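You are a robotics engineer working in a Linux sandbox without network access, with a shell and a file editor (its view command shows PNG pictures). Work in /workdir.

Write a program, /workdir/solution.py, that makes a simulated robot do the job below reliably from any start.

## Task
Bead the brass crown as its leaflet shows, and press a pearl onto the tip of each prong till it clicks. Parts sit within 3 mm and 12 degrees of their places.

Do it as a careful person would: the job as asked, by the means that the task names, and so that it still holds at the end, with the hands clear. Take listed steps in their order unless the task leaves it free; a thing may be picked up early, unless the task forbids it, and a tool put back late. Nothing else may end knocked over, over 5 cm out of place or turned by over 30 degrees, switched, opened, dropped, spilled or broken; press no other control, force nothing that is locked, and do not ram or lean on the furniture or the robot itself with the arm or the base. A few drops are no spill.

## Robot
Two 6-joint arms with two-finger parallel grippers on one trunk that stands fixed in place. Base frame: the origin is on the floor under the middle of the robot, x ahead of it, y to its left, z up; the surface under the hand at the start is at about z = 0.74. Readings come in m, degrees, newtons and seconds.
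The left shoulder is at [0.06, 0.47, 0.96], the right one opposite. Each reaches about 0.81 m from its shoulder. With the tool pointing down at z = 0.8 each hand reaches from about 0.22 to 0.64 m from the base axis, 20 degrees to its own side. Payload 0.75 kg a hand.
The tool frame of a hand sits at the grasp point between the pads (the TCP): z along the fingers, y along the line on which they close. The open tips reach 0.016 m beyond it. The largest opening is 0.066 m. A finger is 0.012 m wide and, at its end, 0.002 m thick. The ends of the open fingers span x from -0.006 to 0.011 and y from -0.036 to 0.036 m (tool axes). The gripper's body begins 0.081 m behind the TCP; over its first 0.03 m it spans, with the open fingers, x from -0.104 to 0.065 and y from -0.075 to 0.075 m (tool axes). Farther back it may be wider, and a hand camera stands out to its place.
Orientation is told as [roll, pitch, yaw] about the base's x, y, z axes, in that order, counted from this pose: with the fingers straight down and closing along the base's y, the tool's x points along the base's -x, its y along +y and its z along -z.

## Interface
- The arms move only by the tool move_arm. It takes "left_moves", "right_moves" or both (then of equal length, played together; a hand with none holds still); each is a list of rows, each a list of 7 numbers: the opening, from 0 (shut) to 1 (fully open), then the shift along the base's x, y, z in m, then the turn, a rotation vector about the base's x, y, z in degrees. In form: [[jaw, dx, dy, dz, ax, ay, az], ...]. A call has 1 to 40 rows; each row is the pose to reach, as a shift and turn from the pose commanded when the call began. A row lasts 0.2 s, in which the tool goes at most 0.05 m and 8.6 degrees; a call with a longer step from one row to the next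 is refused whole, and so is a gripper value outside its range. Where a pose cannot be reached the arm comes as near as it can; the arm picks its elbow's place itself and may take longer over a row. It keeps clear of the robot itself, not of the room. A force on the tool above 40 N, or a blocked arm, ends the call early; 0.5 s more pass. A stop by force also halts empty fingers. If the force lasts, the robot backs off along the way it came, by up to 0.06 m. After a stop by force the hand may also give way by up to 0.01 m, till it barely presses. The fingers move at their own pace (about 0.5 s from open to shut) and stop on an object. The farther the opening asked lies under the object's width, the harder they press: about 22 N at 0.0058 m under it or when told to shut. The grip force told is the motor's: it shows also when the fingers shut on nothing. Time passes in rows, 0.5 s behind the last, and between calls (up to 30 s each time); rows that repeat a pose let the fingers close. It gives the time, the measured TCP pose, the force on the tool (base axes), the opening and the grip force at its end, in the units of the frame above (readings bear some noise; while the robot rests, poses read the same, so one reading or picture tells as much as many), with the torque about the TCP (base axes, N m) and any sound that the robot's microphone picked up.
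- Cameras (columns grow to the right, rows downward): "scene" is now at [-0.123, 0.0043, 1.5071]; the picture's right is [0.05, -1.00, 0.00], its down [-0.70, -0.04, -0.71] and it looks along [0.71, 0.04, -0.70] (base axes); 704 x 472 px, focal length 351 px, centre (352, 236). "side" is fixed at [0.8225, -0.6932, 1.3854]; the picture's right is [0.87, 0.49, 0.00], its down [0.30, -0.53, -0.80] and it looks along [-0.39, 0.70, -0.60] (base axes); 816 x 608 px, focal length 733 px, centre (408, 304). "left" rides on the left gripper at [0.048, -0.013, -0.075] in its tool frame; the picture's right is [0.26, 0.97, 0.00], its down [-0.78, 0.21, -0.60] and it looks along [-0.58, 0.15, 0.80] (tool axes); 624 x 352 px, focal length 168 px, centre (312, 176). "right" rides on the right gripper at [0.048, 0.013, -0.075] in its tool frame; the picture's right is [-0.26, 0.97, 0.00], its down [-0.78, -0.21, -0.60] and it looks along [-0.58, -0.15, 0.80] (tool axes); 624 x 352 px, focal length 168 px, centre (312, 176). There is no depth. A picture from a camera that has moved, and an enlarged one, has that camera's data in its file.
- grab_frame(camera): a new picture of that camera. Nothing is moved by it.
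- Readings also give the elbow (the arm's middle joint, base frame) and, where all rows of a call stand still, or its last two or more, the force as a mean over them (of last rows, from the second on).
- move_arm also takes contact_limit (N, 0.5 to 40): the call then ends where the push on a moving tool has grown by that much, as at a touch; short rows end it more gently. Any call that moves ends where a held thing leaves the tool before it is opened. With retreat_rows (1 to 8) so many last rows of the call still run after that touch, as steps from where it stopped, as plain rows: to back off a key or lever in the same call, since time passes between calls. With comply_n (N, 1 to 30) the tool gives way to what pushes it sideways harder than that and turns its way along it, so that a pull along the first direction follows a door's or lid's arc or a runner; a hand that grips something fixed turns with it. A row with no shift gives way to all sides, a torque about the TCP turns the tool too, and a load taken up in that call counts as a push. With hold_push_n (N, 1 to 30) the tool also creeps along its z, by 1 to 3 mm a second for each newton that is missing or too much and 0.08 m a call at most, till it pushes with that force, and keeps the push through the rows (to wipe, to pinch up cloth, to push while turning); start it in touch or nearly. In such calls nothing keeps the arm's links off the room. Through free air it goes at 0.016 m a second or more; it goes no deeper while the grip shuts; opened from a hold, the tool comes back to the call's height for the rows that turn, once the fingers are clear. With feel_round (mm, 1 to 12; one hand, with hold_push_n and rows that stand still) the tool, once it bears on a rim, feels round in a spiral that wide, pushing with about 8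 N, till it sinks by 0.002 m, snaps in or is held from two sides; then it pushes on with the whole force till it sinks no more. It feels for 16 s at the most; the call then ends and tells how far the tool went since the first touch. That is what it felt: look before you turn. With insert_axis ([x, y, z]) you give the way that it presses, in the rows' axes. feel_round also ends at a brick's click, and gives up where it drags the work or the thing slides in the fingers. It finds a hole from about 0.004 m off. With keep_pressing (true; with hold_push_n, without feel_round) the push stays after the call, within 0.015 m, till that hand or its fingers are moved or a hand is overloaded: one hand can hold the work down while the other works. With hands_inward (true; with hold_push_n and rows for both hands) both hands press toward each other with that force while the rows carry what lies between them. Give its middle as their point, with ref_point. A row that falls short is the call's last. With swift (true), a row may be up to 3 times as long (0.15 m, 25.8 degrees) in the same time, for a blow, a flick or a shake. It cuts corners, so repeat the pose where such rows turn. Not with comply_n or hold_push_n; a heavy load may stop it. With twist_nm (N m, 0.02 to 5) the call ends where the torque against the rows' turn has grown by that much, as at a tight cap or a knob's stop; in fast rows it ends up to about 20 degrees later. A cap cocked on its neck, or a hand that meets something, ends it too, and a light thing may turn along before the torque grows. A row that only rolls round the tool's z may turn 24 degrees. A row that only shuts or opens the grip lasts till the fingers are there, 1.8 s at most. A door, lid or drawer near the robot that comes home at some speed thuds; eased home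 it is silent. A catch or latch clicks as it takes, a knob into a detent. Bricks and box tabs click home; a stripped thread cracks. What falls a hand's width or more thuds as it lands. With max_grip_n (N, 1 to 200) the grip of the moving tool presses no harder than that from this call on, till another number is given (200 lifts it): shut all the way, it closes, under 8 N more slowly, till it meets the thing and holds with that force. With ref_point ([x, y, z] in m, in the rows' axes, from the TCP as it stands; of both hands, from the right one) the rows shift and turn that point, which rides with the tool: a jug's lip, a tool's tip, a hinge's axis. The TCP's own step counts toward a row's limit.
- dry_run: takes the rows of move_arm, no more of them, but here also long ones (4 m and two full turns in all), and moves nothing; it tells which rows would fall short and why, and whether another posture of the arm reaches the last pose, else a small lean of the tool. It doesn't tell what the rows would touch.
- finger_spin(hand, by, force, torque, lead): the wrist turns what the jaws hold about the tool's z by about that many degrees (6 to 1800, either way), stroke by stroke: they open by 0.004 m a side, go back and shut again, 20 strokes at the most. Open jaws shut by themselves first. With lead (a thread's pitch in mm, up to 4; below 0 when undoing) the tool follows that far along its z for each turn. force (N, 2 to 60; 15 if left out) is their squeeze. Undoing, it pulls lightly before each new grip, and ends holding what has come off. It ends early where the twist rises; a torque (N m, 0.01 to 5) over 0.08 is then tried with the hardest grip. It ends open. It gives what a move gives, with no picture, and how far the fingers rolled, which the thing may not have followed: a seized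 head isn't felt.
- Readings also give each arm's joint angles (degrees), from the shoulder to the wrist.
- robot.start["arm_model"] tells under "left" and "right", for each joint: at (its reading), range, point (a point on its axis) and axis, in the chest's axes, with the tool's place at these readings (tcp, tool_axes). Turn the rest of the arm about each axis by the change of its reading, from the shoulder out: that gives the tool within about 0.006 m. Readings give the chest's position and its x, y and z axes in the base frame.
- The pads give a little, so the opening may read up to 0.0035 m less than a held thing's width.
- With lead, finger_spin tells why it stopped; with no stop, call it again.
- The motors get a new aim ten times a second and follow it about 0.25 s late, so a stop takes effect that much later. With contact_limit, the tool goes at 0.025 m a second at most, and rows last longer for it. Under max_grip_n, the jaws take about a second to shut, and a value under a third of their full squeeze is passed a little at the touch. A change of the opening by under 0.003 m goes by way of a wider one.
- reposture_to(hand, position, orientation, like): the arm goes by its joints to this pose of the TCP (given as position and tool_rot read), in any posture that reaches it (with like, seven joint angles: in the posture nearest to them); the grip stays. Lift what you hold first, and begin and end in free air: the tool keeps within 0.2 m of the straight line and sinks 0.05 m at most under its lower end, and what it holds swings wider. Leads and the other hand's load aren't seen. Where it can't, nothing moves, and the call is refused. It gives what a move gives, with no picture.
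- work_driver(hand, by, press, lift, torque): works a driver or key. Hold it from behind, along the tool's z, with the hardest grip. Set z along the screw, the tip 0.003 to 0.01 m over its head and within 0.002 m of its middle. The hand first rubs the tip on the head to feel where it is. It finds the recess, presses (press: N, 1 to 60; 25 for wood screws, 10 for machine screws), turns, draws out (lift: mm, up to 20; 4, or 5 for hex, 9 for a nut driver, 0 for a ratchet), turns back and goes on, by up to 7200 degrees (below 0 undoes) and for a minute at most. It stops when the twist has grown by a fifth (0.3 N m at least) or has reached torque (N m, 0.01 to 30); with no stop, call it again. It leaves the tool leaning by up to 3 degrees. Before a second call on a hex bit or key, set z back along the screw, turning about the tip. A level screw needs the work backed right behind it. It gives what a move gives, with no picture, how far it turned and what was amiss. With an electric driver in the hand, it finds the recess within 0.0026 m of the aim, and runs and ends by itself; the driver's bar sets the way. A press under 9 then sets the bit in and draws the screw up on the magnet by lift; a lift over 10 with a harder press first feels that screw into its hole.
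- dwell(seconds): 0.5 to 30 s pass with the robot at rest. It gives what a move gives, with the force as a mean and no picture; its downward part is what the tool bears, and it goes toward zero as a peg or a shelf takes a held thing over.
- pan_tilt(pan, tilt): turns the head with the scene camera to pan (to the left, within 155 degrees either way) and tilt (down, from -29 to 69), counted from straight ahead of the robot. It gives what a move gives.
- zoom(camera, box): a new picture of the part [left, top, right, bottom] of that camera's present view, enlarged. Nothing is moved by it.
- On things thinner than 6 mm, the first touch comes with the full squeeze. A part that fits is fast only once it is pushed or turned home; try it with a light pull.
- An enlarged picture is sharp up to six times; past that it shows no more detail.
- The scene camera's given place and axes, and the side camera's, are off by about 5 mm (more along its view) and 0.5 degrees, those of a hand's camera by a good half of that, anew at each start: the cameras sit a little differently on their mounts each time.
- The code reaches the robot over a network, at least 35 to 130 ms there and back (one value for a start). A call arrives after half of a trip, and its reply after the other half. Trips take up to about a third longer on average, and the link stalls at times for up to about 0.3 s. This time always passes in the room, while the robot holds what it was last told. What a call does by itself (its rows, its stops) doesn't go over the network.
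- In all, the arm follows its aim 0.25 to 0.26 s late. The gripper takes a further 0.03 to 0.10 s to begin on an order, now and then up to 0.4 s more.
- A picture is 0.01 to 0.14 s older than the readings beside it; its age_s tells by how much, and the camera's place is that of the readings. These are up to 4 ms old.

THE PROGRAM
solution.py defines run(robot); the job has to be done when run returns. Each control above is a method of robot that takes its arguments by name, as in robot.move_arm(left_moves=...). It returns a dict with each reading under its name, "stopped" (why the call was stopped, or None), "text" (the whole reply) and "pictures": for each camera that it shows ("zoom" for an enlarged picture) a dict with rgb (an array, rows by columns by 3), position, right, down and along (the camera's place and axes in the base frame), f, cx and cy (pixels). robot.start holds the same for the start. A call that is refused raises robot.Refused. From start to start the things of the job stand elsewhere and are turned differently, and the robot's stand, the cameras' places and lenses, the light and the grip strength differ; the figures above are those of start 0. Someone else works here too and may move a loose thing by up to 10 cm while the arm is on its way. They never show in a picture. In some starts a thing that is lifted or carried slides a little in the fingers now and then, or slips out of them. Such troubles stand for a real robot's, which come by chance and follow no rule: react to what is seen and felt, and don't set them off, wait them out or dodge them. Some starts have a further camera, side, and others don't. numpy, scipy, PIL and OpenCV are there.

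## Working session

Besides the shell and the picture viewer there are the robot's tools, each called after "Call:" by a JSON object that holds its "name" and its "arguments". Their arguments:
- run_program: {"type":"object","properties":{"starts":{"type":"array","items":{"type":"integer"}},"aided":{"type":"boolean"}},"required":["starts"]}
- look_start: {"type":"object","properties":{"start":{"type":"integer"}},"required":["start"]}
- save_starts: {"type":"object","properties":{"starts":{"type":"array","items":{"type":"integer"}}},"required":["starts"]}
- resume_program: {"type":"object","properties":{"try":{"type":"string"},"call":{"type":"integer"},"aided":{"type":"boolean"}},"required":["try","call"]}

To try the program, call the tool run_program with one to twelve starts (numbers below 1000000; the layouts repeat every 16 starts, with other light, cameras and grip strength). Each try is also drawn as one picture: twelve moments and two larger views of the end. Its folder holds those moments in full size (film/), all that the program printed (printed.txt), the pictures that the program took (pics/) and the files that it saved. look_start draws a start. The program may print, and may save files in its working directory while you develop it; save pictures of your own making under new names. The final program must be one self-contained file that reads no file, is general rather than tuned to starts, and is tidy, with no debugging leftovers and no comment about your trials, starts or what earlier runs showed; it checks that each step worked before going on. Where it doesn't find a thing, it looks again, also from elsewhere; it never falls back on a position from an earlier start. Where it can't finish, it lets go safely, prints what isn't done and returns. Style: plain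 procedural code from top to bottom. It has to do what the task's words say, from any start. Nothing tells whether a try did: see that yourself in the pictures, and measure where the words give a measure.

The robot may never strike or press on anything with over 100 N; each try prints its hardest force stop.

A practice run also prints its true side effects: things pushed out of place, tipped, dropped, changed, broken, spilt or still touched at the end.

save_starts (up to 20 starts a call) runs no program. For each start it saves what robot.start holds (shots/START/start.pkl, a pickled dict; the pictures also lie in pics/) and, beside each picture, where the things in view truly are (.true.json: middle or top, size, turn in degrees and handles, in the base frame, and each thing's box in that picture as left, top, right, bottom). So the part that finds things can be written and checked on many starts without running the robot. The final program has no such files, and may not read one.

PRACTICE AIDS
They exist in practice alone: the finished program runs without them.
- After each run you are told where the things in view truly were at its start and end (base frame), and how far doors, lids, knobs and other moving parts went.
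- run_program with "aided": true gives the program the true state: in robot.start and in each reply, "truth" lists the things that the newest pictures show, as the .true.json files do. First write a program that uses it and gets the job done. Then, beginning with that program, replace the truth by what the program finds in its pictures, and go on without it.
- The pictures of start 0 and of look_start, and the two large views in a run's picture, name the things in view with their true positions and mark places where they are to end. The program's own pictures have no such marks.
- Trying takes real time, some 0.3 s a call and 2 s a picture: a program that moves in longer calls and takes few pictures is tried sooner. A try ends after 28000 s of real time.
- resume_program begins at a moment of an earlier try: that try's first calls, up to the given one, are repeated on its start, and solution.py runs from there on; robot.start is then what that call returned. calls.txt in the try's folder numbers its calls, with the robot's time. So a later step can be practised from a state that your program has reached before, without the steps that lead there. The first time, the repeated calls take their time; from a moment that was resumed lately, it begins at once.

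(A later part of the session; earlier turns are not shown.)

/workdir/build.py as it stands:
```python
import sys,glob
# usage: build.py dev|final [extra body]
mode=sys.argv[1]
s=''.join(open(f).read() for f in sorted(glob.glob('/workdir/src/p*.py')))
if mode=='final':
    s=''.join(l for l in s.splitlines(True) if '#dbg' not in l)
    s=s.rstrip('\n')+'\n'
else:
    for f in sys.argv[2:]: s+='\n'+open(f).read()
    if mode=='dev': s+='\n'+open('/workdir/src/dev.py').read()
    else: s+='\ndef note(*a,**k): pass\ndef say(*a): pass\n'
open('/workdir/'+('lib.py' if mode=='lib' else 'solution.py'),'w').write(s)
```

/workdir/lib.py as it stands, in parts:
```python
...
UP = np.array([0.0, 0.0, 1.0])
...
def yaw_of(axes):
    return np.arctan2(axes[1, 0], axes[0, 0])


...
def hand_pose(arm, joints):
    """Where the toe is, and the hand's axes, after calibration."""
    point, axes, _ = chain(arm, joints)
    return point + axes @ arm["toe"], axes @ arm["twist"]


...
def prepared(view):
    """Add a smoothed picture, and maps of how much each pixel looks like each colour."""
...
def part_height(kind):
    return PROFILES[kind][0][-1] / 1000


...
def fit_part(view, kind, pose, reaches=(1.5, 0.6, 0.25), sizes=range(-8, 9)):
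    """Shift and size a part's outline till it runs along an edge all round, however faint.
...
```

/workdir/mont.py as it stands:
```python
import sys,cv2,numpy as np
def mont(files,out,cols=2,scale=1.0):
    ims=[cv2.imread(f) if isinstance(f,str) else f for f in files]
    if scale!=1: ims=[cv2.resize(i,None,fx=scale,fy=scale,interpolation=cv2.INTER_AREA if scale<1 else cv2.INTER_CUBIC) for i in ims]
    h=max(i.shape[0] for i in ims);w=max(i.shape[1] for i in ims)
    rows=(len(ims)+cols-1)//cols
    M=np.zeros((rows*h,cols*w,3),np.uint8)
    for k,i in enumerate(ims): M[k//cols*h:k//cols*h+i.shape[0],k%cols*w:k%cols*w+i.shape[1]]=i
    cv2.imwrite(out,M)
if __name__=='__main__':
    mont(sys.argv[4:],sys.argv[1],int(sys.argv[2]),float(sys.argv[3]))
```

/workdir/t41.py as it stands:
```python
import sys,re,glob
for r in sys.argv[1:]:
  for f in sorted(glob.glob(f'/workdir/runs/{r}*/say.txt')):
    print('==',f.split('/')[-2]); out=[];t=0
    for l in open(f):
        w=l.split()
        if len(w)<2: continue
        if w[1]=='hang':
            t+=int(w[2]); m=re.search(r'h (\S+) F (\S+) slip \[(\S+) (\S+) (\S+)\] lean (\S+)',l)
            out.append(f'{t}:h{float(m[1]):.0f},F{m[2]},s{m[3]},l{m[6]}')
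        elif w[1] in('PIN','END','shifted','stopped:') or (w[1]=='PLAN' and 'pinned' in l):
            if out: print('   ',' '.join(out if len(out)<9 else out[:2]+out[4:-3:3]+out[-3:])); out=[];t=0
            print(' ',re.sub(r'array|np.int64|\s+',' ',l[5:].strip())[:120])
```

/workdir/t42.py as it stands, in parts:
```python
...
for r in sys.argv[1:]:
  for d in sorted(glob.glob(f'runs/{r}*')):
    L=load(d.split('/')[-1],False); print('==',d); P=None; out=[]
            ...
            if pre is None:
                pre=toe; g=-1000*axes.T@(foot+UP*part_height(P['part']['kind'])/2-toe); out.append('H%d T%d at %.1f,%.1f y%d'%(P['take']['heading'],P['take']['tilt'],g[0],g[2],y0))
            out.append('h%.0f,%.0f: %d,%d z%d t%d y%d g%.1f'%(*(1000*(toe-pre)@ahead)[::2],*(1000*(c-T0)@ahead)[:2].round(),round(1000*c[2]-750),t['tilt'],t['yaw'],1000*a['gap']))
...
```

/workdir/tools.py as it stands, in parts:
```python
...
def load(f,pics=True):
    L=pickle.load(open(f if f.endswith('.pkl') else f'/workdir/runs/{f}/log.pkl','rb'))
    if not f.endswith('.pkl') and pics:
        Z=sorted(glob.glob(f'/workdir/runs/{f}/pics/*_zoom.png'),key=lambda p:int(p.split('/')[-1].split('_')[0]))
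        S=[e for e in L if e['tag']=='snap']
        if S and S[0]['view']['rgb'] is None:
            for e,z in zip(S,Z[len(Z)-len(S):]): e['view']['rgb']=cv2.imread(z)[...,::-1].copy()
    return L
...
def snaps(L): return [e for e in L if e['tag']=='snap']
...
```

Call:
{"name": "run_program", "arguments": {"starts": [21,53,69,10,42,74], "aided": true}}

```text
start 21: the program ran to its end; ended at 319 s after 102 calls; force stops 0; side effects: none; picture: runs/058_start21/film.png
truly, at the start (base frame, m): blue crown bead middle [0.432, 0.099, 0.747], turned 105.0 degrees; green crown bead middle [0.449, -0.008, 0.747], turned 128.0 degrees; red crown bead middle [0.339, 0.136, 0.749], turned -117.0 degrees; green crown bead middle [0.547, 0.389, 0.747], turned 155.0 degrees; red crown bead middle [0.526, 0.256, 0.756], turned 54.0 degrees; yellow crown bead middle [0.446, -0.067, 0.745], turned -53.0 degrees; red crown bead middle [0.599, 0.338, 0.749], turned 74.0 degrees; green crown bead middle [0.439, 0.146, 0.747], turned -96.0 degrees; blue crown bead middle [0.477, 0.357, 0.747], turned -35.0 degrees; pearl middle [0.451, -0.427, 0.747], turned -97.0 degrees; pearl middle [0.525, -0.439, 0.747], turned 62.0 degrees; pearl middle [0.565, -0.431, 0.747], turned 44.0 degrees; pearl middle [0.408, -0.133, 0.747], turned 129.0 degrees; pearl middle [0.349, -0.256, 0.747], turned 147.0 degrees; pearl middle [0.44, -0.186, 0.747], turned -72.0 degrees; pearl middle [0.659, -0.171, 0.747], turned -122.0 degrees
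truly, at the end (base frame, m): blue crown bead middle [0.432, 0.099, 0.747], turned 105.0 degrees; green crown bead middle [0.449, -0.008, 0.747], turned 128.0 degrees; red crown bead middle [0.339, 0.136, 0.749], turned -117.0 degrees; green crown bead middle [0.547, 0.389, 0.747], turned 155.0 degrees; red crown bead middle [0.532, 0.245, 0.755], turned 73.0 degrees; yellow crown bead middle [0.446, -0.067, 0.745], turned -53.0 degrees; red crown bead middle [0.597, 0.341, 0.749], turned 71.0 degrees; green crown bead middle [0.439, 0.146, 0.747], turned -96.0 degrees; blue crown bead middle [0.477, 0.357, 0.747], turned -35.0 degrees; pearl middle [0.451, -0.427, 0.747], turned -97.0 degrees; pearl middle [0.525, -0.439, 0.747], turned 62.0 degrees; pearl middle [0.565, -0.431, 0.747], turned 44.0 degrees; pearl middle [0.408, -0.133, 0.747], turned 129.0 degrees; pearl middle [0.349, -0.256, 0.747], turned 147.0 degrees; pearl middle [0.44, -0.186, 0.747], turned -72.0 degrees; pearl middle [0.659, -0.171, 0.747], turned -122.0 degrees
1 0 [0, 0, 0]
wall 773 cpu 30

start 53: the program ran to its end; ended at 118 s after 67 calls; force stops 0; side effects: none; picture: runs/058_start53/film.png
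truly, at the start (base frame, m): blue crown bead middle [0.432, 0.099, 0.747], turned 105.0 degrees; green crown bead middle [0.449, -0.008, 0.747], turned 128.0 degrees; red crown bead middle [0.339, 0.136, 0.749], turned -117.0 degrees; green crown bead middle [0.547, 0.389, 0.747], turned 155.0 degrees; red crown bead middle [0.526, 0.256, 0.756], turned 54.0 degrees; yellow crown bead middle [0.446, -0.067, 0.745], turned -53.0 degrees; red crown bead middle [0.599, 0.338, 0.749], turned 74.0 degrees; green crown bead middle [0.439, 0.146, 0.747], turned -96.0 degrees; blue crown bead middle [0.477, 0.357, 0.747], turned -35.0 degrees; pearl middle [0.451, -0.427, 0.747], turned -97.0 degrees; pearl middle [0.525, -0.439, 0.747], turned 62.0 degrees; pearl middle [0.565, -0.431, 0.747], turned 44.0 degrees; pearl middle [0.408, -0.133, 0.747], turned 129.0 degrees; pearl middle [0.349, -0.256, 0.747], turned 147.0 degrees; pearl middle [0.44, -0.186, 0.747], turned -72.0 degrees; pearl middle [0.659, -0.171, 0.747], turned -122.0 degrees
truly, at the end (base frame, m): blue crown bead middle [0.432, 0.099, 0.747], turned 105.0 degrees; green crown bead middle [0.449, -0.008, 0.747], turned 128.0 degrees; red crown bead middle [0.339, 0.136, 0.749], turned -117.0 degrees; green crown bead middle [0.547, 0.389, 0.747], turned 155.0 degrees; red crown bead middle [0.537, 0.249, 0.756], turned 110.0 degrees; yellow crown bead middle [0.446, -0.067, 0.745], turned -53.0 degrees; red crown bead middle [0.566, 0.37, 0.749], turned 40.0 degrees; green crown bead middle [0.439, 0.146, 0.747], turned -96.0 degrees; blue crown bead middle [0.477, 0.357, 0.747], turned -35.0 degrees; pearl middle [0.451, -0.427, 0.747], turned -97.0 degrees; pearl middle [0.525, -0.439, 0.747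], turned 62.0 degrees; pearl middle [0.565, -0.431, 0.747], turned 44.0 degrees; pearl middle [0.408, -0.133, 0.747], turned 129.0 degrees; pearl middle [0.349, -0.256, 0.747], turned 147.0 degrees; pearl middle [0.44, -0.186, 0.747], turned -72.0 degrees; pearl middle [0.659, -0.171, 0.747], turned -122.0 degrees
2 0 [0, 1, 0]
wall 346 cpu 38

start 69: the program ran to its end; ended at 314 s after 100 calls; force stops 0; side effects: none; picture: runs/058_start69/film.png
truly, at the start (base frame, m): blue crown bead middle [0.432, 0.099, 0.747], turned 105.0 degrees; green crown bead middle [0.449, -0.008, 0.747], turned 128.0 degrees; red crown bead middle [0.339, 0.136, 0.749], turned -117.0 degrees; green crown bead middle [0.546, 0.389, 0.747], turned 155.0 degrees; red crown bead middle [0.526, 0.256, 0.756], turned 54.0 degrees; yellow crown bead middle [0.446, -0.067, 0.745], turned -52.0 degrees; red crown bead middle [0.598, 0.338, 0.749], turned 74.0 degrees; green crown bead middle [0.439, 0.146, 0.747], turned -96.0 degrees; blue crown bead middle [0.477, 0.357, 0.747], turned -35.0 degrees; pearl middle [0.451, -0.427, 0.747], turned -97.0 degrees; pearl middle [0.525, -0.439, 0.747], turned 62.0 degrees; pearl middle [0.566, -0.431, 0.747], turned 44.0 degrees; pearl middle [0.408, -0.133, 0.747], turned 129.0 degrees; pearl middle [0.349, -0.256, 0.747], turned 147.0 degrees; pearl middle [0.44, -0.186, 0.747], turned -72.0 degrees; pearl middle [0.659, -0.17, 0.747], turned -122.0 degrees
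truly, at the end (base frame, m): blue crown bead middle [0.432, 0.099, 0.747], turned 105.0 degrees; green crown bead middle [0.449, -0.008, 0.747], turned 128.0 degrees; red crown bead middle [0.339, 0.136, 0.749], turned -117.0 degrees; green crown bead middle [0.546, 0.389, 0.747], turned 155.0 degrees; red crown bead middle [0.539, 0.253, 0.755], turned 57.0 degrees; yellow crown bead middle [0.446, -0.067, 0.745], turned -52.0 degrees; red crown bead middle [0.598, 0.338, 0.749], turned 74.0 degrees; green crown bead middle [0.439, 0.146, 0.747], turned -96.0 degrees; blue crown bead middle [0.477, 0.357, 0.747], turned -35.0 degrees; pearl middle [0.451, -0.427, 0.747], turned -97.0 degrees; pearl middle [0.525, -0.439, 0.747], turned 62.0 degrees; pearl middle [0.566, -0.431, 0.747], turned 44.0 degrees; pearl middle [0.408, -0.133, 0.747], turned 129.0 degrees; pearl middle [0.349, -0.256, 0.747], turned 147.0 degrees; pearl middle [0.44, -0.186, 0.747], turned -72.0 degrees; pearl middle [0.659, -0.17, 0.747], turned -122.0 degrees
1 0 [0, 0, 0]
wall 769 cpu 27

start 10: the program ran to its end; ended at 523 s after 272 calls; force stops 0; side effects: none; picture: runs/058_start10/film.png
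truly, at the start (base frame, m): blue crown bead middle [0.701, 0.291, 0.747], turned 83.0 degrees; green crown bead middle [0.53, 0.299, 0.753], turned 48.0 degrees; red crown bead middle [0.415, 0.012, 0.749], turned -14.0 degrees; green crown bead middle [0.43, 0.387, 0.747], turned 77.0 degrees; red crown bead middle [0.619, 0.272, 0.756], turned -94.0 degrees; yellow crown bead middle [0.568, 0.446, 0.745], turned 104.0 degrees; red crown bead middle [0.635, 0.449, 0.749], turned -78.0 degrees; green crown bead middle [0.41, 0.051, 0.747], turned 117.0 degrees; blue crown bead middle [0.433, 0.263, 0.747], turned -119.0 degrees; pearl middle [0.572, -0.076, 0.747], turned -66.0 degrees; pearl middle [0.352, -0.129, 0.747], turned 24.0 degrees; pearl middle [0.503, -0.376, 0.747], turned -73.0 degrees; pearl middle [0.583, -0.346, 0.747], turned -137.0 degrees; pearl middle [0.614, -0.211, 0.753], turned -114.0 degrees; pearl middle [0.452, -0.285, 0.747], turned -67.0 degrees; pearl middle [0.525, -0.259, 0.753], turned 11.0 degrees
truly, at the end (base frame, m): blue crown bead middle [0.701, 0.291, 0.747], turned 83.0 degrees; green crown bead middle [0.524, 0.34, 0.753], turned 75.0 degrees; red crown bead middle [0.415, 0.012, 0.749], turned -14.0 degrees; green crown bead middle [0.43, 0.387, 0.747], turned 77.0 degrees; red crown bead middle [0.609, 0.289, 0.755], turned -87.0 degrees; yellow crown bead middle [0.568, 0.446, 0.745], turned 104.0 degrees; red crown bead middle [0.635, 0.449, 0.749], turned -78.0 degrees; green crown bead middle [0.41, 0.051, 0.747], turned 117.0 degrees; blue crown bead middle [0.433, 0.263, 0.747], turned -119.0 degrees; pearl middle [0.572, -0.076, 0.747], turned -66.0 degrees; pearl middle [0.352, -0.129, 0.747], turned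 24.0 degrees; pearl middle [0.503, -0.376, 0.747], turned -73.0 degrees; pearl middle [0.583, -0.346, 0.747], turned -137.0 degrees; pearl middle [0.614, -0.211, 0.753], turned -114.0 degrees; pearl middle [0.452, -0.285, 0.747], turned -67.0 degrees; pearl middle [0.525, -0.259, 0.753], turned 11.0 degrees
6 0 [0, 0, 0]
wall 1365 cpu 89

start 42: the program ran to its end; ended at 381 s after 109 calls; force stops 0; side effects: none; picture: runs/058_start42/film.png
truly, at the start (base frame, m): blue crown bead middle [0.701, 0.291, 0.747], turned 83.0 degrees; green crown bead middle [0.53, 0.299, 0.753], turned 48.0 degrees; red crown bead middle [0.415, 0.012, 0.749], turned -14.0 degrees; green crown bead middle [0.43, 0.387, 0.747], turned 77.0 degrees; red crown bead middle [0.619, 0.272, 0.756], turned -94.0 degrees; yellow crown bead middle [0.568, 0.446, 0.745], turned 104.0 degrees; red crown bead middle [0.635, 0.449, 0.749], turned -78.0 degrees; green crown bead middle [0.41, 0.051, 0.747], turned 117.0 degrees; blue crown bead middle [0.433, 0.263, 0.747], turned -119.0 degrees; pearl middle [0.572, -0.076, 0.747], turned -66.0 degrees; pearl middle [0.352, -0.129, 0.747], turned 24.0 degrees; pearl middle [0.503, -0.376, 0.747], turned -73.0 degrees; pearl middle [0.583, -0.346, 0.747], turned -137.0 degrees; pearl middle [0.614, -0.211, 0.753], turned -114.0 degrees; pearl middle [0.452, -0.285, 0.747], turned -67.0 degrees; pearl middle [0.525, -0.259, 0.753], turned 11.0 degrees
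truly, at the end (base frame, m): blue crown bead middle [0.701, 0.291, 0.747], turned 83.0 degrees; green crown bead middle [0.492, 0.227, 0.753], turned 46.0 degrees; red crown bead middle [0.415, 0.012, 0.749], turned -14.0 degrees; green crown bead middle [0.43, 0.387, 0.747], turned 77.0 degrees; red crown bead middle [0.608, 0.285, 0.755], turned -101.0 degrees; yellow crown bead middle [0.568, 0.446, 0.745], turned 104.0 degrees; red crown bead middle [0.635, 0.449, 0.749], turned -78.0 degrees; green crown bead middle [0.41, 0.051, 0.747], turned 117.0 degrees; blue crown bead middle [0.433, 0.263, 0.747], turned -119.0 degrees; pearl middle [0.572, -0.076, 0.747], turned -66.0 degrees; pearl middle [0.352, -0.129, 0.747], turned 24.0 degrees; pearl middle [0.503, -0.376, 0.747], turned -73.0 degrees; pearl middle [0.583, -0.346, 0.747], turned -137.0 degrees; pearl middle [0.614, -0.211, 0.753], turned -114.0 degrees; pearl middle [0.452, -0.285, 0.747], turned -67.0 degrees; pearl middle [0.525, -0.259, 0.753], turned 11.0 degrees
1 0 [0, 0, 0]
wall 940 cpu 30

start 74: the program ran to its end; ended at 462 s after 117 calls; force stops 0; side effects: none; picture: runs/058_start74/film.png
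truly, at the start (base frame, m): blue crown bead middle [0.701, 0.291, 0.747], turned 83.0 degrees; green crown bead middle [0.53, 0.299, 0.753], turned 48.0 degrees; red crown bead middle [0.415, 0.012, 0.749], turned -14.0 degrees; green crown bead middle [0.43, 0.387, 0.747], turned 77.0 degrees; red crown bead middle [0.619, 0.272, 0.756], turned -94.0 degrees; yellow crown bead middle [0.568, 0.446, 0.745], turned 104.0 degrees; red crown bead middle [0.635, 0.449, 0.749], turned -78.0 degrees; green crown bead middle [0.41, 0.051, 0.747], turned 117.0 degrees; blue crown bead middle [0.433, 0.263, 0.747], turned -119.0 degrees; pearl middle [0.572, -0.076, 0.747], turned -66.0 degrees; pearl middle [0.352, -0.129, 0.747], turned 24.0 degrees; pearl middle [0.503, -0.376, 0.747], turned -73.0 degrees; pearl middle [0.583, -0.346, 0.747], turned -137.0 degrees; pearl middle [0.614, -0.211, 0.753], turned -114.0 degrees; pearl middle [0.452, -0.285, 0.747], turned -67.0 degrees; pearl middle [0.525, -0.259, 0.753], turned 11.0 degrees
truly, at the end (base frame, m): blue crown bead middle [0.701, 0.291, 0.747], turned 83.0 degrees; green crown bead middle [0.515, 0.359, 0.753], turned 44.0 degrees; red crown bead middle [0.415, 0.012, 0.749], turned -14.0 degrees; green crown bead middle [0.43, 0.387, 0.747], turned 77.0 degrees; red crown bead middle [0.608, 0.285, 0.755], turned -101.0 degrees; yellow crown bead middle [0.568, 0.446, 0.745], turned 104.0 degrees; red crown bead middle [0.635, 0.449, 0.749], turned -78.0 degrees; green crown bead middle [0.41, 0.051, 0.747], turned 117.0 degrees; blue crown bead middle [0.433, 0.263, 0.747], turned -119.0 degrees; pearl middle [0.572, -0.076, 0.747], turned -66.0 degrees; pearl middle [0.352, -0.129, 0.747], turned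 24.0 degrees; pearl middle [0.503, -0.376, 0.747], turned -73.0 degrees; pearl middle [0.583, -0.346, 0.747], turned -137.0 degrees; pearl middle [0.614, -0.211, 0.753], turned -114.0 degrees; pearl middle [0.452, -0.285, 0.747], turned -67.0 degrees; pearl middle [0.525, -0.259, 0.753], turned 11.0 degrees
1 0 [0, 0, 0]
wall 1111 cpu 31
```

```bash
cd /workdir; python3 t41.py 058 | cut -c1-230; grep -h YAW runs/058*/say.txt | tr '\n' ' '; grep -c "led back" runs/058*/say.txt | tr '\n' ' '
```

```text
== 058_start10
  PIN [-4.3 -4.2 -0.0] dragged [0.0 0.0 0.0]
  PLAN left red [621.4 268.2 746.0] [613.4 282.0 746.0] tilt 7 room 0.0040 0.0057 pinned -28
    2:h1,F-6.5,s-0.2,l2 4:h2,F-5.9,s-0.2,l0 10:h4,F-5.3,s-0.4,l2 20:h6,F-4.1,s-0.5,l2 24:h6,F-3.7,s-0.3,l0 28:h7,F-3.4,s-0.3,l0 32:h7,F-3.0,s-0.4,l0
  PIN [-3.1 -3.4 -0.0] dragged [-2.0 6.7 0.0]
  PLAN left red [616.0 270.0 746.0] [608.0 283.9 746.0] tilt 7 room 0.0052 0.0070 pinned -28
    2:h1,F-5.8,s-1.3,l-4 4:h1,F-5.3,s-1.4,l-2 6:h2,F-4.9,s-1.3,l-4 8:h2,F-5.5,s-1.5,l-4 10:h3,F-5.4,s-1.6,l-6 12:h3,F-4.9,s-1.6,l-4 16:h4,F-4.5,s-1.6,l-4
  PIN [-3.6 -4.2 -0.0] dragged [1.6 13.8 0.0]
  PLAN left red [614.7 270.7 746.0] [606.7 284.6 746.0] tilt 7 room 0.0043 0.0069 pinned -28
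    2:h0,F-6.4,s-0.2,l-4 4:h1,F-6.1,s-0.2,l-4 10:h3,F-5.1,s-0.4,l-6 20:h5,F-4.1,s-0.7,l-6 24:h5,F-3.8,s-0.8,l-6 28:h6,F-3.3,s-1.9,l-6
  PIN [-3.2 -5.1 -0.0] dragged [-3.1 4.1 0.0]
  PLAN left red [616.7 272.3 746.0] [604.5 282.6 746.0] tilt 7 room 0.0042 0.0068 pinned -12
    2:h0,F-8.1,s-0.4,l-6 4:h1,F-7.4,s-0.6,l-4 6:h2,F-6.6,s-0.7,l-6 8:h2,F-5.9,s-0.8,l-6 10:h3,F-5.6,s-0.9,l-4 12:h4,F-5.2,s-1.1,l-6 16:h5,F-4.7,s-1.8,l-6
  PIN [-4.2 -5.1 -0.0] dragged [-5.3 5.3 0.0]
  PLAN left red [615.2 273.0 746.0] [613.1 284.8 746.0] tilt 7 room 0.0033 0.0059 pinned 312
    2:h1,F-6.0,s1.3,l-6 4:h2,F-5.4,s3.0,l-6 6:h2,F-5.1,s4.6,l-6
  PIN [-2.1 -1.6 -0.0] dragged [-13.3 13.2 0.0]
  PLAN left red [605.3 277.7 746.0] [602.5 293.5 746.0] tilt 7 room 0.0070 0.0081 pinned 312
    2:h1,F-7.1,s-0.0,l-2 4:h2,F-6.4,s-0.1,l-2 10:h3,F-4.8,s-0.1,l-2 20:h6,F-3.3,s-0.1,l-2 32:h8,F-2.2,s-0.1,l-2 44:h9,F-1.6,s-0.1,l-2 68:h10,F-0.8,s-0.0,l-2 99:h11,F-0.4,s-0.0,l-2 114:h11,F-0.4,s-0.0,l-4 129:h11,F-0.3,s-0.1,l-2
  shifted -2 ( ([-0.0074, 0.0001, 0.0016]),  (-2))
  END 0 dragged [-4.8 6.3 0.0]
== 058_start21
  PIN [1.2 3.8 -0.0] dragged [0.0 0.0 0.0]
  PLAN left red [522.7 256.0 746.0] [530.7 242.1 746.0] tilt 7 room 0.0045 0.0055 pinned 325
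    2:h1,F-7.3,s-0.1,l-2 4:h2,F-6.7,s-0.0,l-2 10:h3,F-6.7,s-0.5,l0 20:h5,F-5.2,s-0.5,l0 32:h7,F-3.7,s-0.5,l0 44:h8,F-2.8,s-0.4,l0 68:h10,F-1.9,s-0.5,l0 99:h10,F-1.3,s-0.5,l0 144:h11,F-1.1,s-0.6,l0 189:h11,F-0.4,s-0.6,l-2 204:h12,F
  shifted 0 ( ([-0.008 , -0.0001, 0.0029]),  (0))
  END 0 dragged [16.0 23.6 0.0]
== 058_start42
  PIN [-4.8 -4.4 -0.0] dragged [0.0 0.0 0.0]
  PLAN left red [611.8 269.2 746.0] [603.8 283.1 746.0] tilt 7 room 0.0036 0.0052 pinned -29
    2:h1,F-7.2,s0.0,l-2 4:h1,F-6.6,s-0.1,l2 10:h3,F-5.2,s-0.1,l-2 20:h5,F-4.2,s-0.1,l0 32:h7,F-3.2,s-0.1,l-2 44:h8,F-2.5,s-0.0,l-2 68:h10,F-2.0,s0.0,l-2 99:h10,F-1.6,s0.2,l-2 144:h11,F-0.8,s-0.0,l-4 189:h12,F-0.6,s0.0,l-2 234:h12,
  shifted 0 ( ([-0.0075, -0. , 0.0023]),  (-2))
  END 0 dragged [-7.2 10.4 0.0]
== 058_start53
  PIN [2.5 4.1 -0.0] dragged [0.0 0.0 0.0]
  PLAN left red [522.9 260.2 746.0] [537.9 254.7 746.0] tilt 7 room 0.0050 0.0056 pinned 346
    2:h1,F-7.6,s-0.9,l-2 4:h2,F-6.9,s-1.7,l-2 6:h3,F-7.4,s-2.6,l-2 8:h3,F-6.9,s-10.8,l0
  PIN [1.5 5.6 -0.0] dragged [23.3 12.7 0.0]
  PLAN left red [534.3 258.8 746.0] [550.3 258.8 746.0] tilt 7 room 0.0039 0.0073 pinned 346
    2:h1,F-8.0,s-1.2,l-2 4:h2,F-7.5,s-3.1,l2 6:h3,F-6.6,s-10.4,l0
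  END 0 dragged [23.3 12.7 0.0]
== 058_start69
  PIN [2.9 4.4 -0.0] dragged [0.0 0.0 0.0]
  PLAN left red [522.9 259.9 746.0] [537.9 254.4 746.0] tilt 7 room 0.0046 0.0056 pinned 344
    2:h1,F-7.8,s-0.2,l-4 4:h2,F-7.5,s-0.3,l-2 10:h4,F-6.3,s-0.3,l-2 20:h5,F-4.7,s-0.3,l-2 32:h7,F-3.4,s-0.3,l-2 44:h8,F-2.6,s-0.3,l0 68:h9,F-1.7,s-0.3,l0 99:h10,F-1.3,s-0.3,l0 144:h10,F-1.2,s-0.3,l0 189:h10,F-0.4,s-0.3,l-2 204:h11
  shifted -2 ( ([-0.0081, 0. , 0.003 ]),  (0))
  END 0 dragged [6.2 2.9 0.0]
== 058_start74
  PIN [-4.9 -4.7 -0.0] dragged [0.0 0.0 0.0]
  PLAN left red [607.7 280.9 746.0] [599.7 294.8 746.0] tilt 7 room 0.0034 0.0050 pinned -28
    2:h1,F-6.7,s-0.1,l0 4:h2,F-6.2,s0.0,l0 10:h4,F-5.4,s0.0,l0 20:h6,F-4.1,s-0.0,l0 32:h7,F-3.0,s-0.0,l-2 44:h9,F-2.3,s0.0,l-2 68:h10,F-1.7,s-0.0,l-2 99:h11,F-1.2,s-0.0,l-2 144:h11,F-0.9,s-0.0,l-2 189:h11,F-0.8,s-0.0,l-2 234:h11,F
  shifted 0 ( ([-0.0061, 0. , 0.0035]),  (0))
  END 0 dragged [-0.7 9.4 0.0]
 272 YAW -1.3407  102 YAW 18.9248  109 YAW -8.2506   67 YAW 12.7369  100 YAW 2.6814  117 YAW -10.3132 runs/058_start10/say.txt:2 runs/058_start21/say.txt:0 runs/058_start42/say.txt:0 runs/058_start53/say.txt:1 runs/058_start69/say.txt:0 runs/058_start74/say.txt:0 
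```

```bash
cd /workdir && python3 t42.py 058_start53 058_start10 | cut -c1-400; python3 - <<'E'
from tools import *
for d in sorted(glob.glob('runs/058*')):
    L=load(d.split('/')[-1],False)
    S=[e for e in L if e['tag']=='survey']; h=S[0]['trays']['left']
    print(d[5:],[(*np.round(1000*(e['trays']['left'][1]-h[1])[:2]).astype(int).tolist(),round(float(np.degrees(yaw_of(h[0].T@e['trays']['left'][0]))))) for e in S[1:]])
E
```

```text
== runs/058_start53
   H346 T7 at 9.2,6.3 y54 | h0,0: 0,0 z6 t1 y56 g17.5 | h-5,1: -4,2 z7 t1 y60 g17.5 | h-5,2: -3,2 z7 t2 y61 g17.5 | h-4,3: -1,2 z7 t2 y62 g17.5 | h-5,3: 13,2 z6 t2 y75 g0.0 | end 12,2 t2 y76
   H346 T7 at 19.7,5.5 y76 | h0,0: -11,-4 z6 t2 y66 g18.0 | h-6,1: -16,-3 z6 t1 y84 g17.3 | h-5,2: -14,-3 z6 t1 y87 g17.3 | h-4,3: 1,-7 z6 t1 y109 g0.1 | end 0,-6 t1 y110
== runs/058_start10
   H-27 T7 at 8.2,9.0 y-94 | h0,0: 0,0 z6 t3 y-97 g17.3 | h-4,1: -3,-1 z7 t3 y-98 g17.3 | h-3,2: -3,-1 z7 t3 y-98 g17.3 | h-3,2: -3,-1 z8 t3 y-98 g17.7 | h-3,3: -3,-1 z8 t3 y-98 g17.3 | h-3,4: -2,-1 z9 t3 y-98 g17.3 | h-2,7: -1,0 z9 t2 y-98 g17.3 | end -5,-1 t3 y-90
   H-27 T7 at 7.9,8.0 y-90 | h0,0: 0,0 z6 t2 y-90 g17.9 | h-4,1: -2,-1 z6 t1 y-100 g17.3 | h-4,1: -2,-1 z6 t1 y-100 g17.3 | h-4,2: -2,-1 z6 t1 y-100 g17.3 | h-4,2: -2,-1 z6 t2 y-100 g17.3 | h-3,3: -2,-1 z6 t2 y-100 g17.3 | h-3,4: -2,-1 z6 t2 y-100 g17.3 | end -1,0 t1 y-101
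   H-27 T7 at 3.4,8.6 y-100 | h0,0: 2,2 z6 t2 y-86 g17.5 | h-5,0: -3,1 z6 t2 y-86 g17.5 | h-5,1: -3,1 z6 t2 y-86 g17.5 | h-4,2: -3,1 z6 t2 y-86 g17.5 | h-4,2: -2,1 z6 t2 y-86 g17.5 | h-4,3: -2,1 z7 t2 y-86 g17.5 | h-3,6: 0,2 z7 t3 y-86 g17.5 | end 0,2 t1 y-86
   H-12 T7 at 9.5,8.7 y-86 | h0,0: 0,0 z6 t2 y-85 g17.3 | h-4,0: -3,0 z6 t2 y-85 g17.3 | h-4,1: -3,0 z6 t2 y-85 g17.3 | h-4,2: -3,0 z6 t3 y-86 g17.3 | h-4,3: -3,0 z7 t3 y-86 g17.3 | h-4,3: -2,1 z7 t3 y-86 g17.3 | h-3,5: -1,1 z7 t3 y-87 g17.3 | end -1,0 t2 y-86
   H311 T7 at 7.7,7.6 y-86 | h0,0: -1,1 z6 t2 y-86 g17.5 | h-3,1: -5,-1 z7 t2 y-85 g17.5 | h-3,2: -6,-1 z7 t2 y-86 g17.5 | h-3,2: -8,-1 z8 t2 y-86 g17.5 | end -10,-3 t2 y-87
   H311 T7 at -6.8,9.5 y-90 | h0,0: 15,4 z6 t0 y-88 g17.6 | h-2,1: 13,3 z7 t1 y-88 g17.6 | h-2,2: 13,3 z7 t1 y-88 g17.6 | h-2,2: 13,3 z8 t1 y-88 g17.6 | h-2,3: 13,3 z9 t1 y-88 g17.6 | h-2,3: 13,3 z9 t1 y-88 g17.7 | h-16,7: -1,11 z13 t1 y-87 g17.3 | end 1,13 t0 y-87
058_start10 [(-2, 7, -5), (2, 14, -15), (-3, 4, -1), (-5, 5, -2), (-13, 13, -1), (-5, 6, -1)]
058_start21 [(16, 24, 19)]
058_start42 [(-7, 10, -8)]
058_start53 [(23, 13, 13), (23, 13, 13)]
058_start69 [(6, 3, 3)]
058_start74 [(-1, 9, -10)]
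```

```bash
cd /workdir && python3 - <<'E'
from tools import *
for d in sorted(glob.glob('runs/05[68]*')):
    L=load(d.split('/')[-1],False)
    T=[e['truth'] for e in L if e['tag']=='snap' and e['truth']][-3:]
    print(d[5:],sorted({(t['name'][:3],t['tilt']) for x in T for t in x if t['tilt']>0}),[round(float(e['best']),2) for e in L if e['tag']=='trays'][::2], sorted({t['name'] for x in T for t in x if 'bead' not in t['name'] and 'pearl' not in t['name']}))
Z=sorted(glob.glob('runs/058_start53/pics/*_zoom.png'),key=lambda p:int(p.split('/')[-1].split('_')[0]))
L=load('058_start53',False); S=snaps(L); Z=Z[len(Z)-len(S):]
idx=[i for i,e in enumerate(S) if e['name']=='scene']
print(idx)
ims=[cv2.imread(Z[i]) for i in (idx[2],idx[-7],idx[-3])]
cv2.imwrite('pics/m.png',np.hstack([cv2.resize(i,None,fx=0.7,fy=0.7) for i in ims]))
E
```

```text
056_start10 [('red', 11)] [0.86, 0.76] []
056_start26 [] [0.59, 0.59] []
056_start37 [] [0.85, 0.87, 0.86] []
056_start5 [] [0.89, 0.89] []
056_start58 [] [0.73, 0.71] []
056_start69 [('red', 90)] [0.73, 0.73, 0.75] []
058_start10 [] [0.86, 0.85, 0.84, 0.86, 0.85, 0.85, 0.85] []
058_start21 [] [0.82, 0.83] []
058_start42 [] [0.89, 0.88] []
058_start53 [('red', 1)] [0.76, 0.76, 0.34] []
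058_start69 [] [0.73, 0.75] []
058_start74 [] [0.82, 0.81] []
[2, 3, 4, 5, 6, 17, 18, 19, 20, 27, 28, 29, 30]
```

View /workdir/pics/m.png

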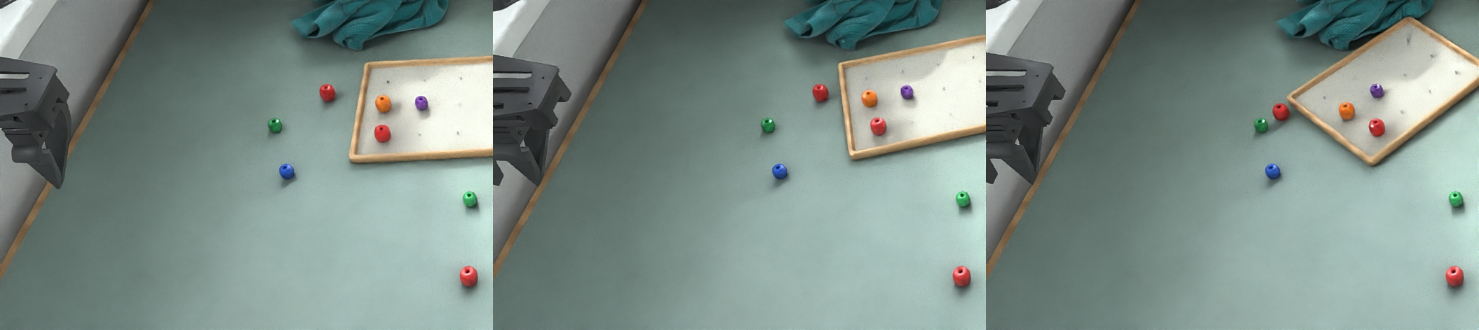

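```bash
cd /workdir && python3 build.py lib && cat > t45.py <<'E'
# absolute place of the bead's centre on the pads during hangs
from tools import *
import sys
for r in sys.argv[1:]:
  for d in sorted(glob.glob(f'runs/{r}*')):
    L=load(d.split('/')[-1]); P=None; out=[]; t=0
    def flush():
        if out: print(d[5:].replace('start',''),tag,' | '.join(out if len(out)<9 else out[:4]+out[6:-3:8]+out[-3:])); out.clear()
    for e in L:
        if e['tag']=='call': t=e['r'].get('time',t)
        if e['tag']=='plan':
            flush(); P=e['plan'] if ('tray' in e['plan'] or 'pinned' in e['plan']) else None; first=None
        if P and e['tag']=='locate': foot=e['foot']
        if P and e['tag']=='snap' and e['arm'] and e['arm']['jaw']==0:
            a=e['arm']; toe,axes=hand_pose(a,a['now']); k=P['part']['kind']
            if first is None: held=axes.T@(foot-toe); first=t; tag='H%d g%.1f'%(P['take']['heading']%360,1000*a['gap'])
            (_,f),share=fit_part(prepared(e['view']),k,(np.eye(3),toe+axes@held),(3,1,0.3)); held=axes.T@(f-toe)
            c=-1000*axes.T@(f+UP*part_height(k)/2-toe)
            out.append('%d: '%(t-first)+('LOST' if a['gap']<0.01 else '%.1f,%.1f'%(c[0],c[2])))
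    flush()
E
python3 t45.py 056 058 | cut -c1-260
```

```text
056_10 H42 g18.7 0: 9.6,8.9 | 4: 8.6,6.5 | 8: 9.7,5.4 | 11: 13.0,3.6 | 15: LOST
056_26 H282 g18.2 0: 7.2,1.9 | 4: 2.8,7.9 | 8: 2.9,7.7 | 12: 2.8,7.9
056_37 H246 g18.1 0: 8.0,7.1 | 4: 6.9,5.7 | 8: 7.0,3.9 | 12: 5.3,3.5
056_37 H282 g17.9 0: 6.1,9.4 | 4: 8.2,6.9 | 8: 8.4,6.1 | 12: 8.2,5.7 | 26: 10.9,2.9 | 39: 10.9,2.8 | 46: 10.9,2.9 | 62: LOST
056_5 H246 g17.8 0: 8.1,7.4 | 4: 8.1,7.2 | 8: 8.0,7.3 | 12: 8.0,7.6 | 27: 8.1,7.3 | 96: 8.0,7.3 | 127: 8.1,7.3 | 158: LOST
056_58 H42 g18.1 0: 8.7,6.9 | 4: 8.3,6.8 | 8: 8.2,6.4 | 12: 8.4,6.2 | 27: 9.0,4.1 | 33: 8.5,3.1 | 40: 7.4,1.6
056_69 H246 g18.5 0: 10.3,8.8 | 4: LOST
056_69 H246 g18.2 0: 8.4,7.6 | 4: 9.1,6.7 | 8: 9.7,5.6 | 12: 9.6,5.0 | 26: 17.3,-2.5 | 33: 14.2,0.9 | 39: 12.5,1.5 | 46: LOST
058_10 H332 g17.3 0: 8.3,8.9 | 3: 8.3,8.7 | 6: 8.3,8.5 | 8: 8.3,8.4 | 17: 8.3,7.3 | 31: 8.5,5.6 | 36: 8.6,5.1 | 41: 8.6,4.3
058_10 H332 g17.9 0: 7.8,7.7 | 3: 8.9,7.0 | 6: 9.0,6.4 | 9: 8.9,6.0 | 11: 9.2,5.2 | 14: 9.2,4.6 | 17: 9.2,4.1 | 21: 9.3,3.0
058_10 H332 g17.5 0: 7.6,8.1 | 3: 7.6,7.8 | 6: 7.7,7.4 | 9: 7.7,7.0 | 17: 7.9,5.9 | 26: 8.2,4.8 | 31: 8.3,4.1 | 36: 9.4,3.0
058_10 H347 g17.3 0: 8.9,9.1 | 3: 9.1,8.6 | 6: 9.4,7.8 | 9: 9.4,7.2 | 11: 9.5,6.7 | 14: 9.6,6.1 | 17: 9.9,5.6 | 22: 10.6,4.5
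058_10 H311 g17.5 0: 7.4,7.3 | 3: 5.9,7.2 | 6: 4.2,7.1 | 9: 2.6,7.1
058_10 H311 g17.6 0: 3.6,-8.2 | 3: 4.1,-7.8 | 6: 4.1,-7.7 | 9: 4.1,-7.7 | 17: 3.9,-7.5 | 55: 4.0,-7.5 | 130: 4.2,-8.1 | 145: 4.2,-7.9 | 149: 4.3,-7.7
058_21 H324 g18.0 0: 8.3,7.1 | 3: 8.3,7.1 | 6: 8.2,7.2 | 9: 8.5,6.7 | 17: 8.7,6.6 | 56: 8.7,6.9 | 147: 8.8,6.8 | 226: 8.9,6.8 | 242: 8.9,6.7 | 245: 8.9,6.7
058_42 H330 g17.5 0: 8.5,7.8 | 3: 8.3,8.0 | 6: 8.4,7.8 | 9: 8.4,7.9 | 17: 8.4,7.8 | 55: 8.4,7.6 | 147: 8.4,7.5 | 273: 8.5,7.5 | 289: 8.5,7.6 | 304: 8.5,7.6 | 308: 8.5,7.4
058_53 H346 g17.5 0: 8.7,6.3 | 3: 9.5,5.8 | 6: 10.3,4.6 | 9: 11.2,3.5 | 12: LOST
058_53 H346 g18.0 0: 36.6,-12.1 | 3: 41.9,-19.0 | 6: 44.9,-23.1 | 9: LOST
058_69 H344 g16.9 0: 9.0,6.5 | 3: 9.0,6.3 | 6: 9.1,6.2 | 9: 9.0,6.3 | 17: 9.1,6.3 | 55: 9.2,6.3 | 147: 9.2,6.4 | 225: 9.3,6.3 | 241: 9.3,6.4 | 244: 9.1,6.6
058_74 H331 g17.7 0: 7.3,6.4 | 3: 7.2,6.5 | 6: 7.1,6.5 | 9: 7.2,6.5 | 17: 7.2,6.4 | 56: 7.2,6.4 | 148: 7.3,6.1 | 275: 7.3,6.1 | 370: 7.2,6.2 | 386: 7.2,6.2 | 389: 7.2,6.2
```

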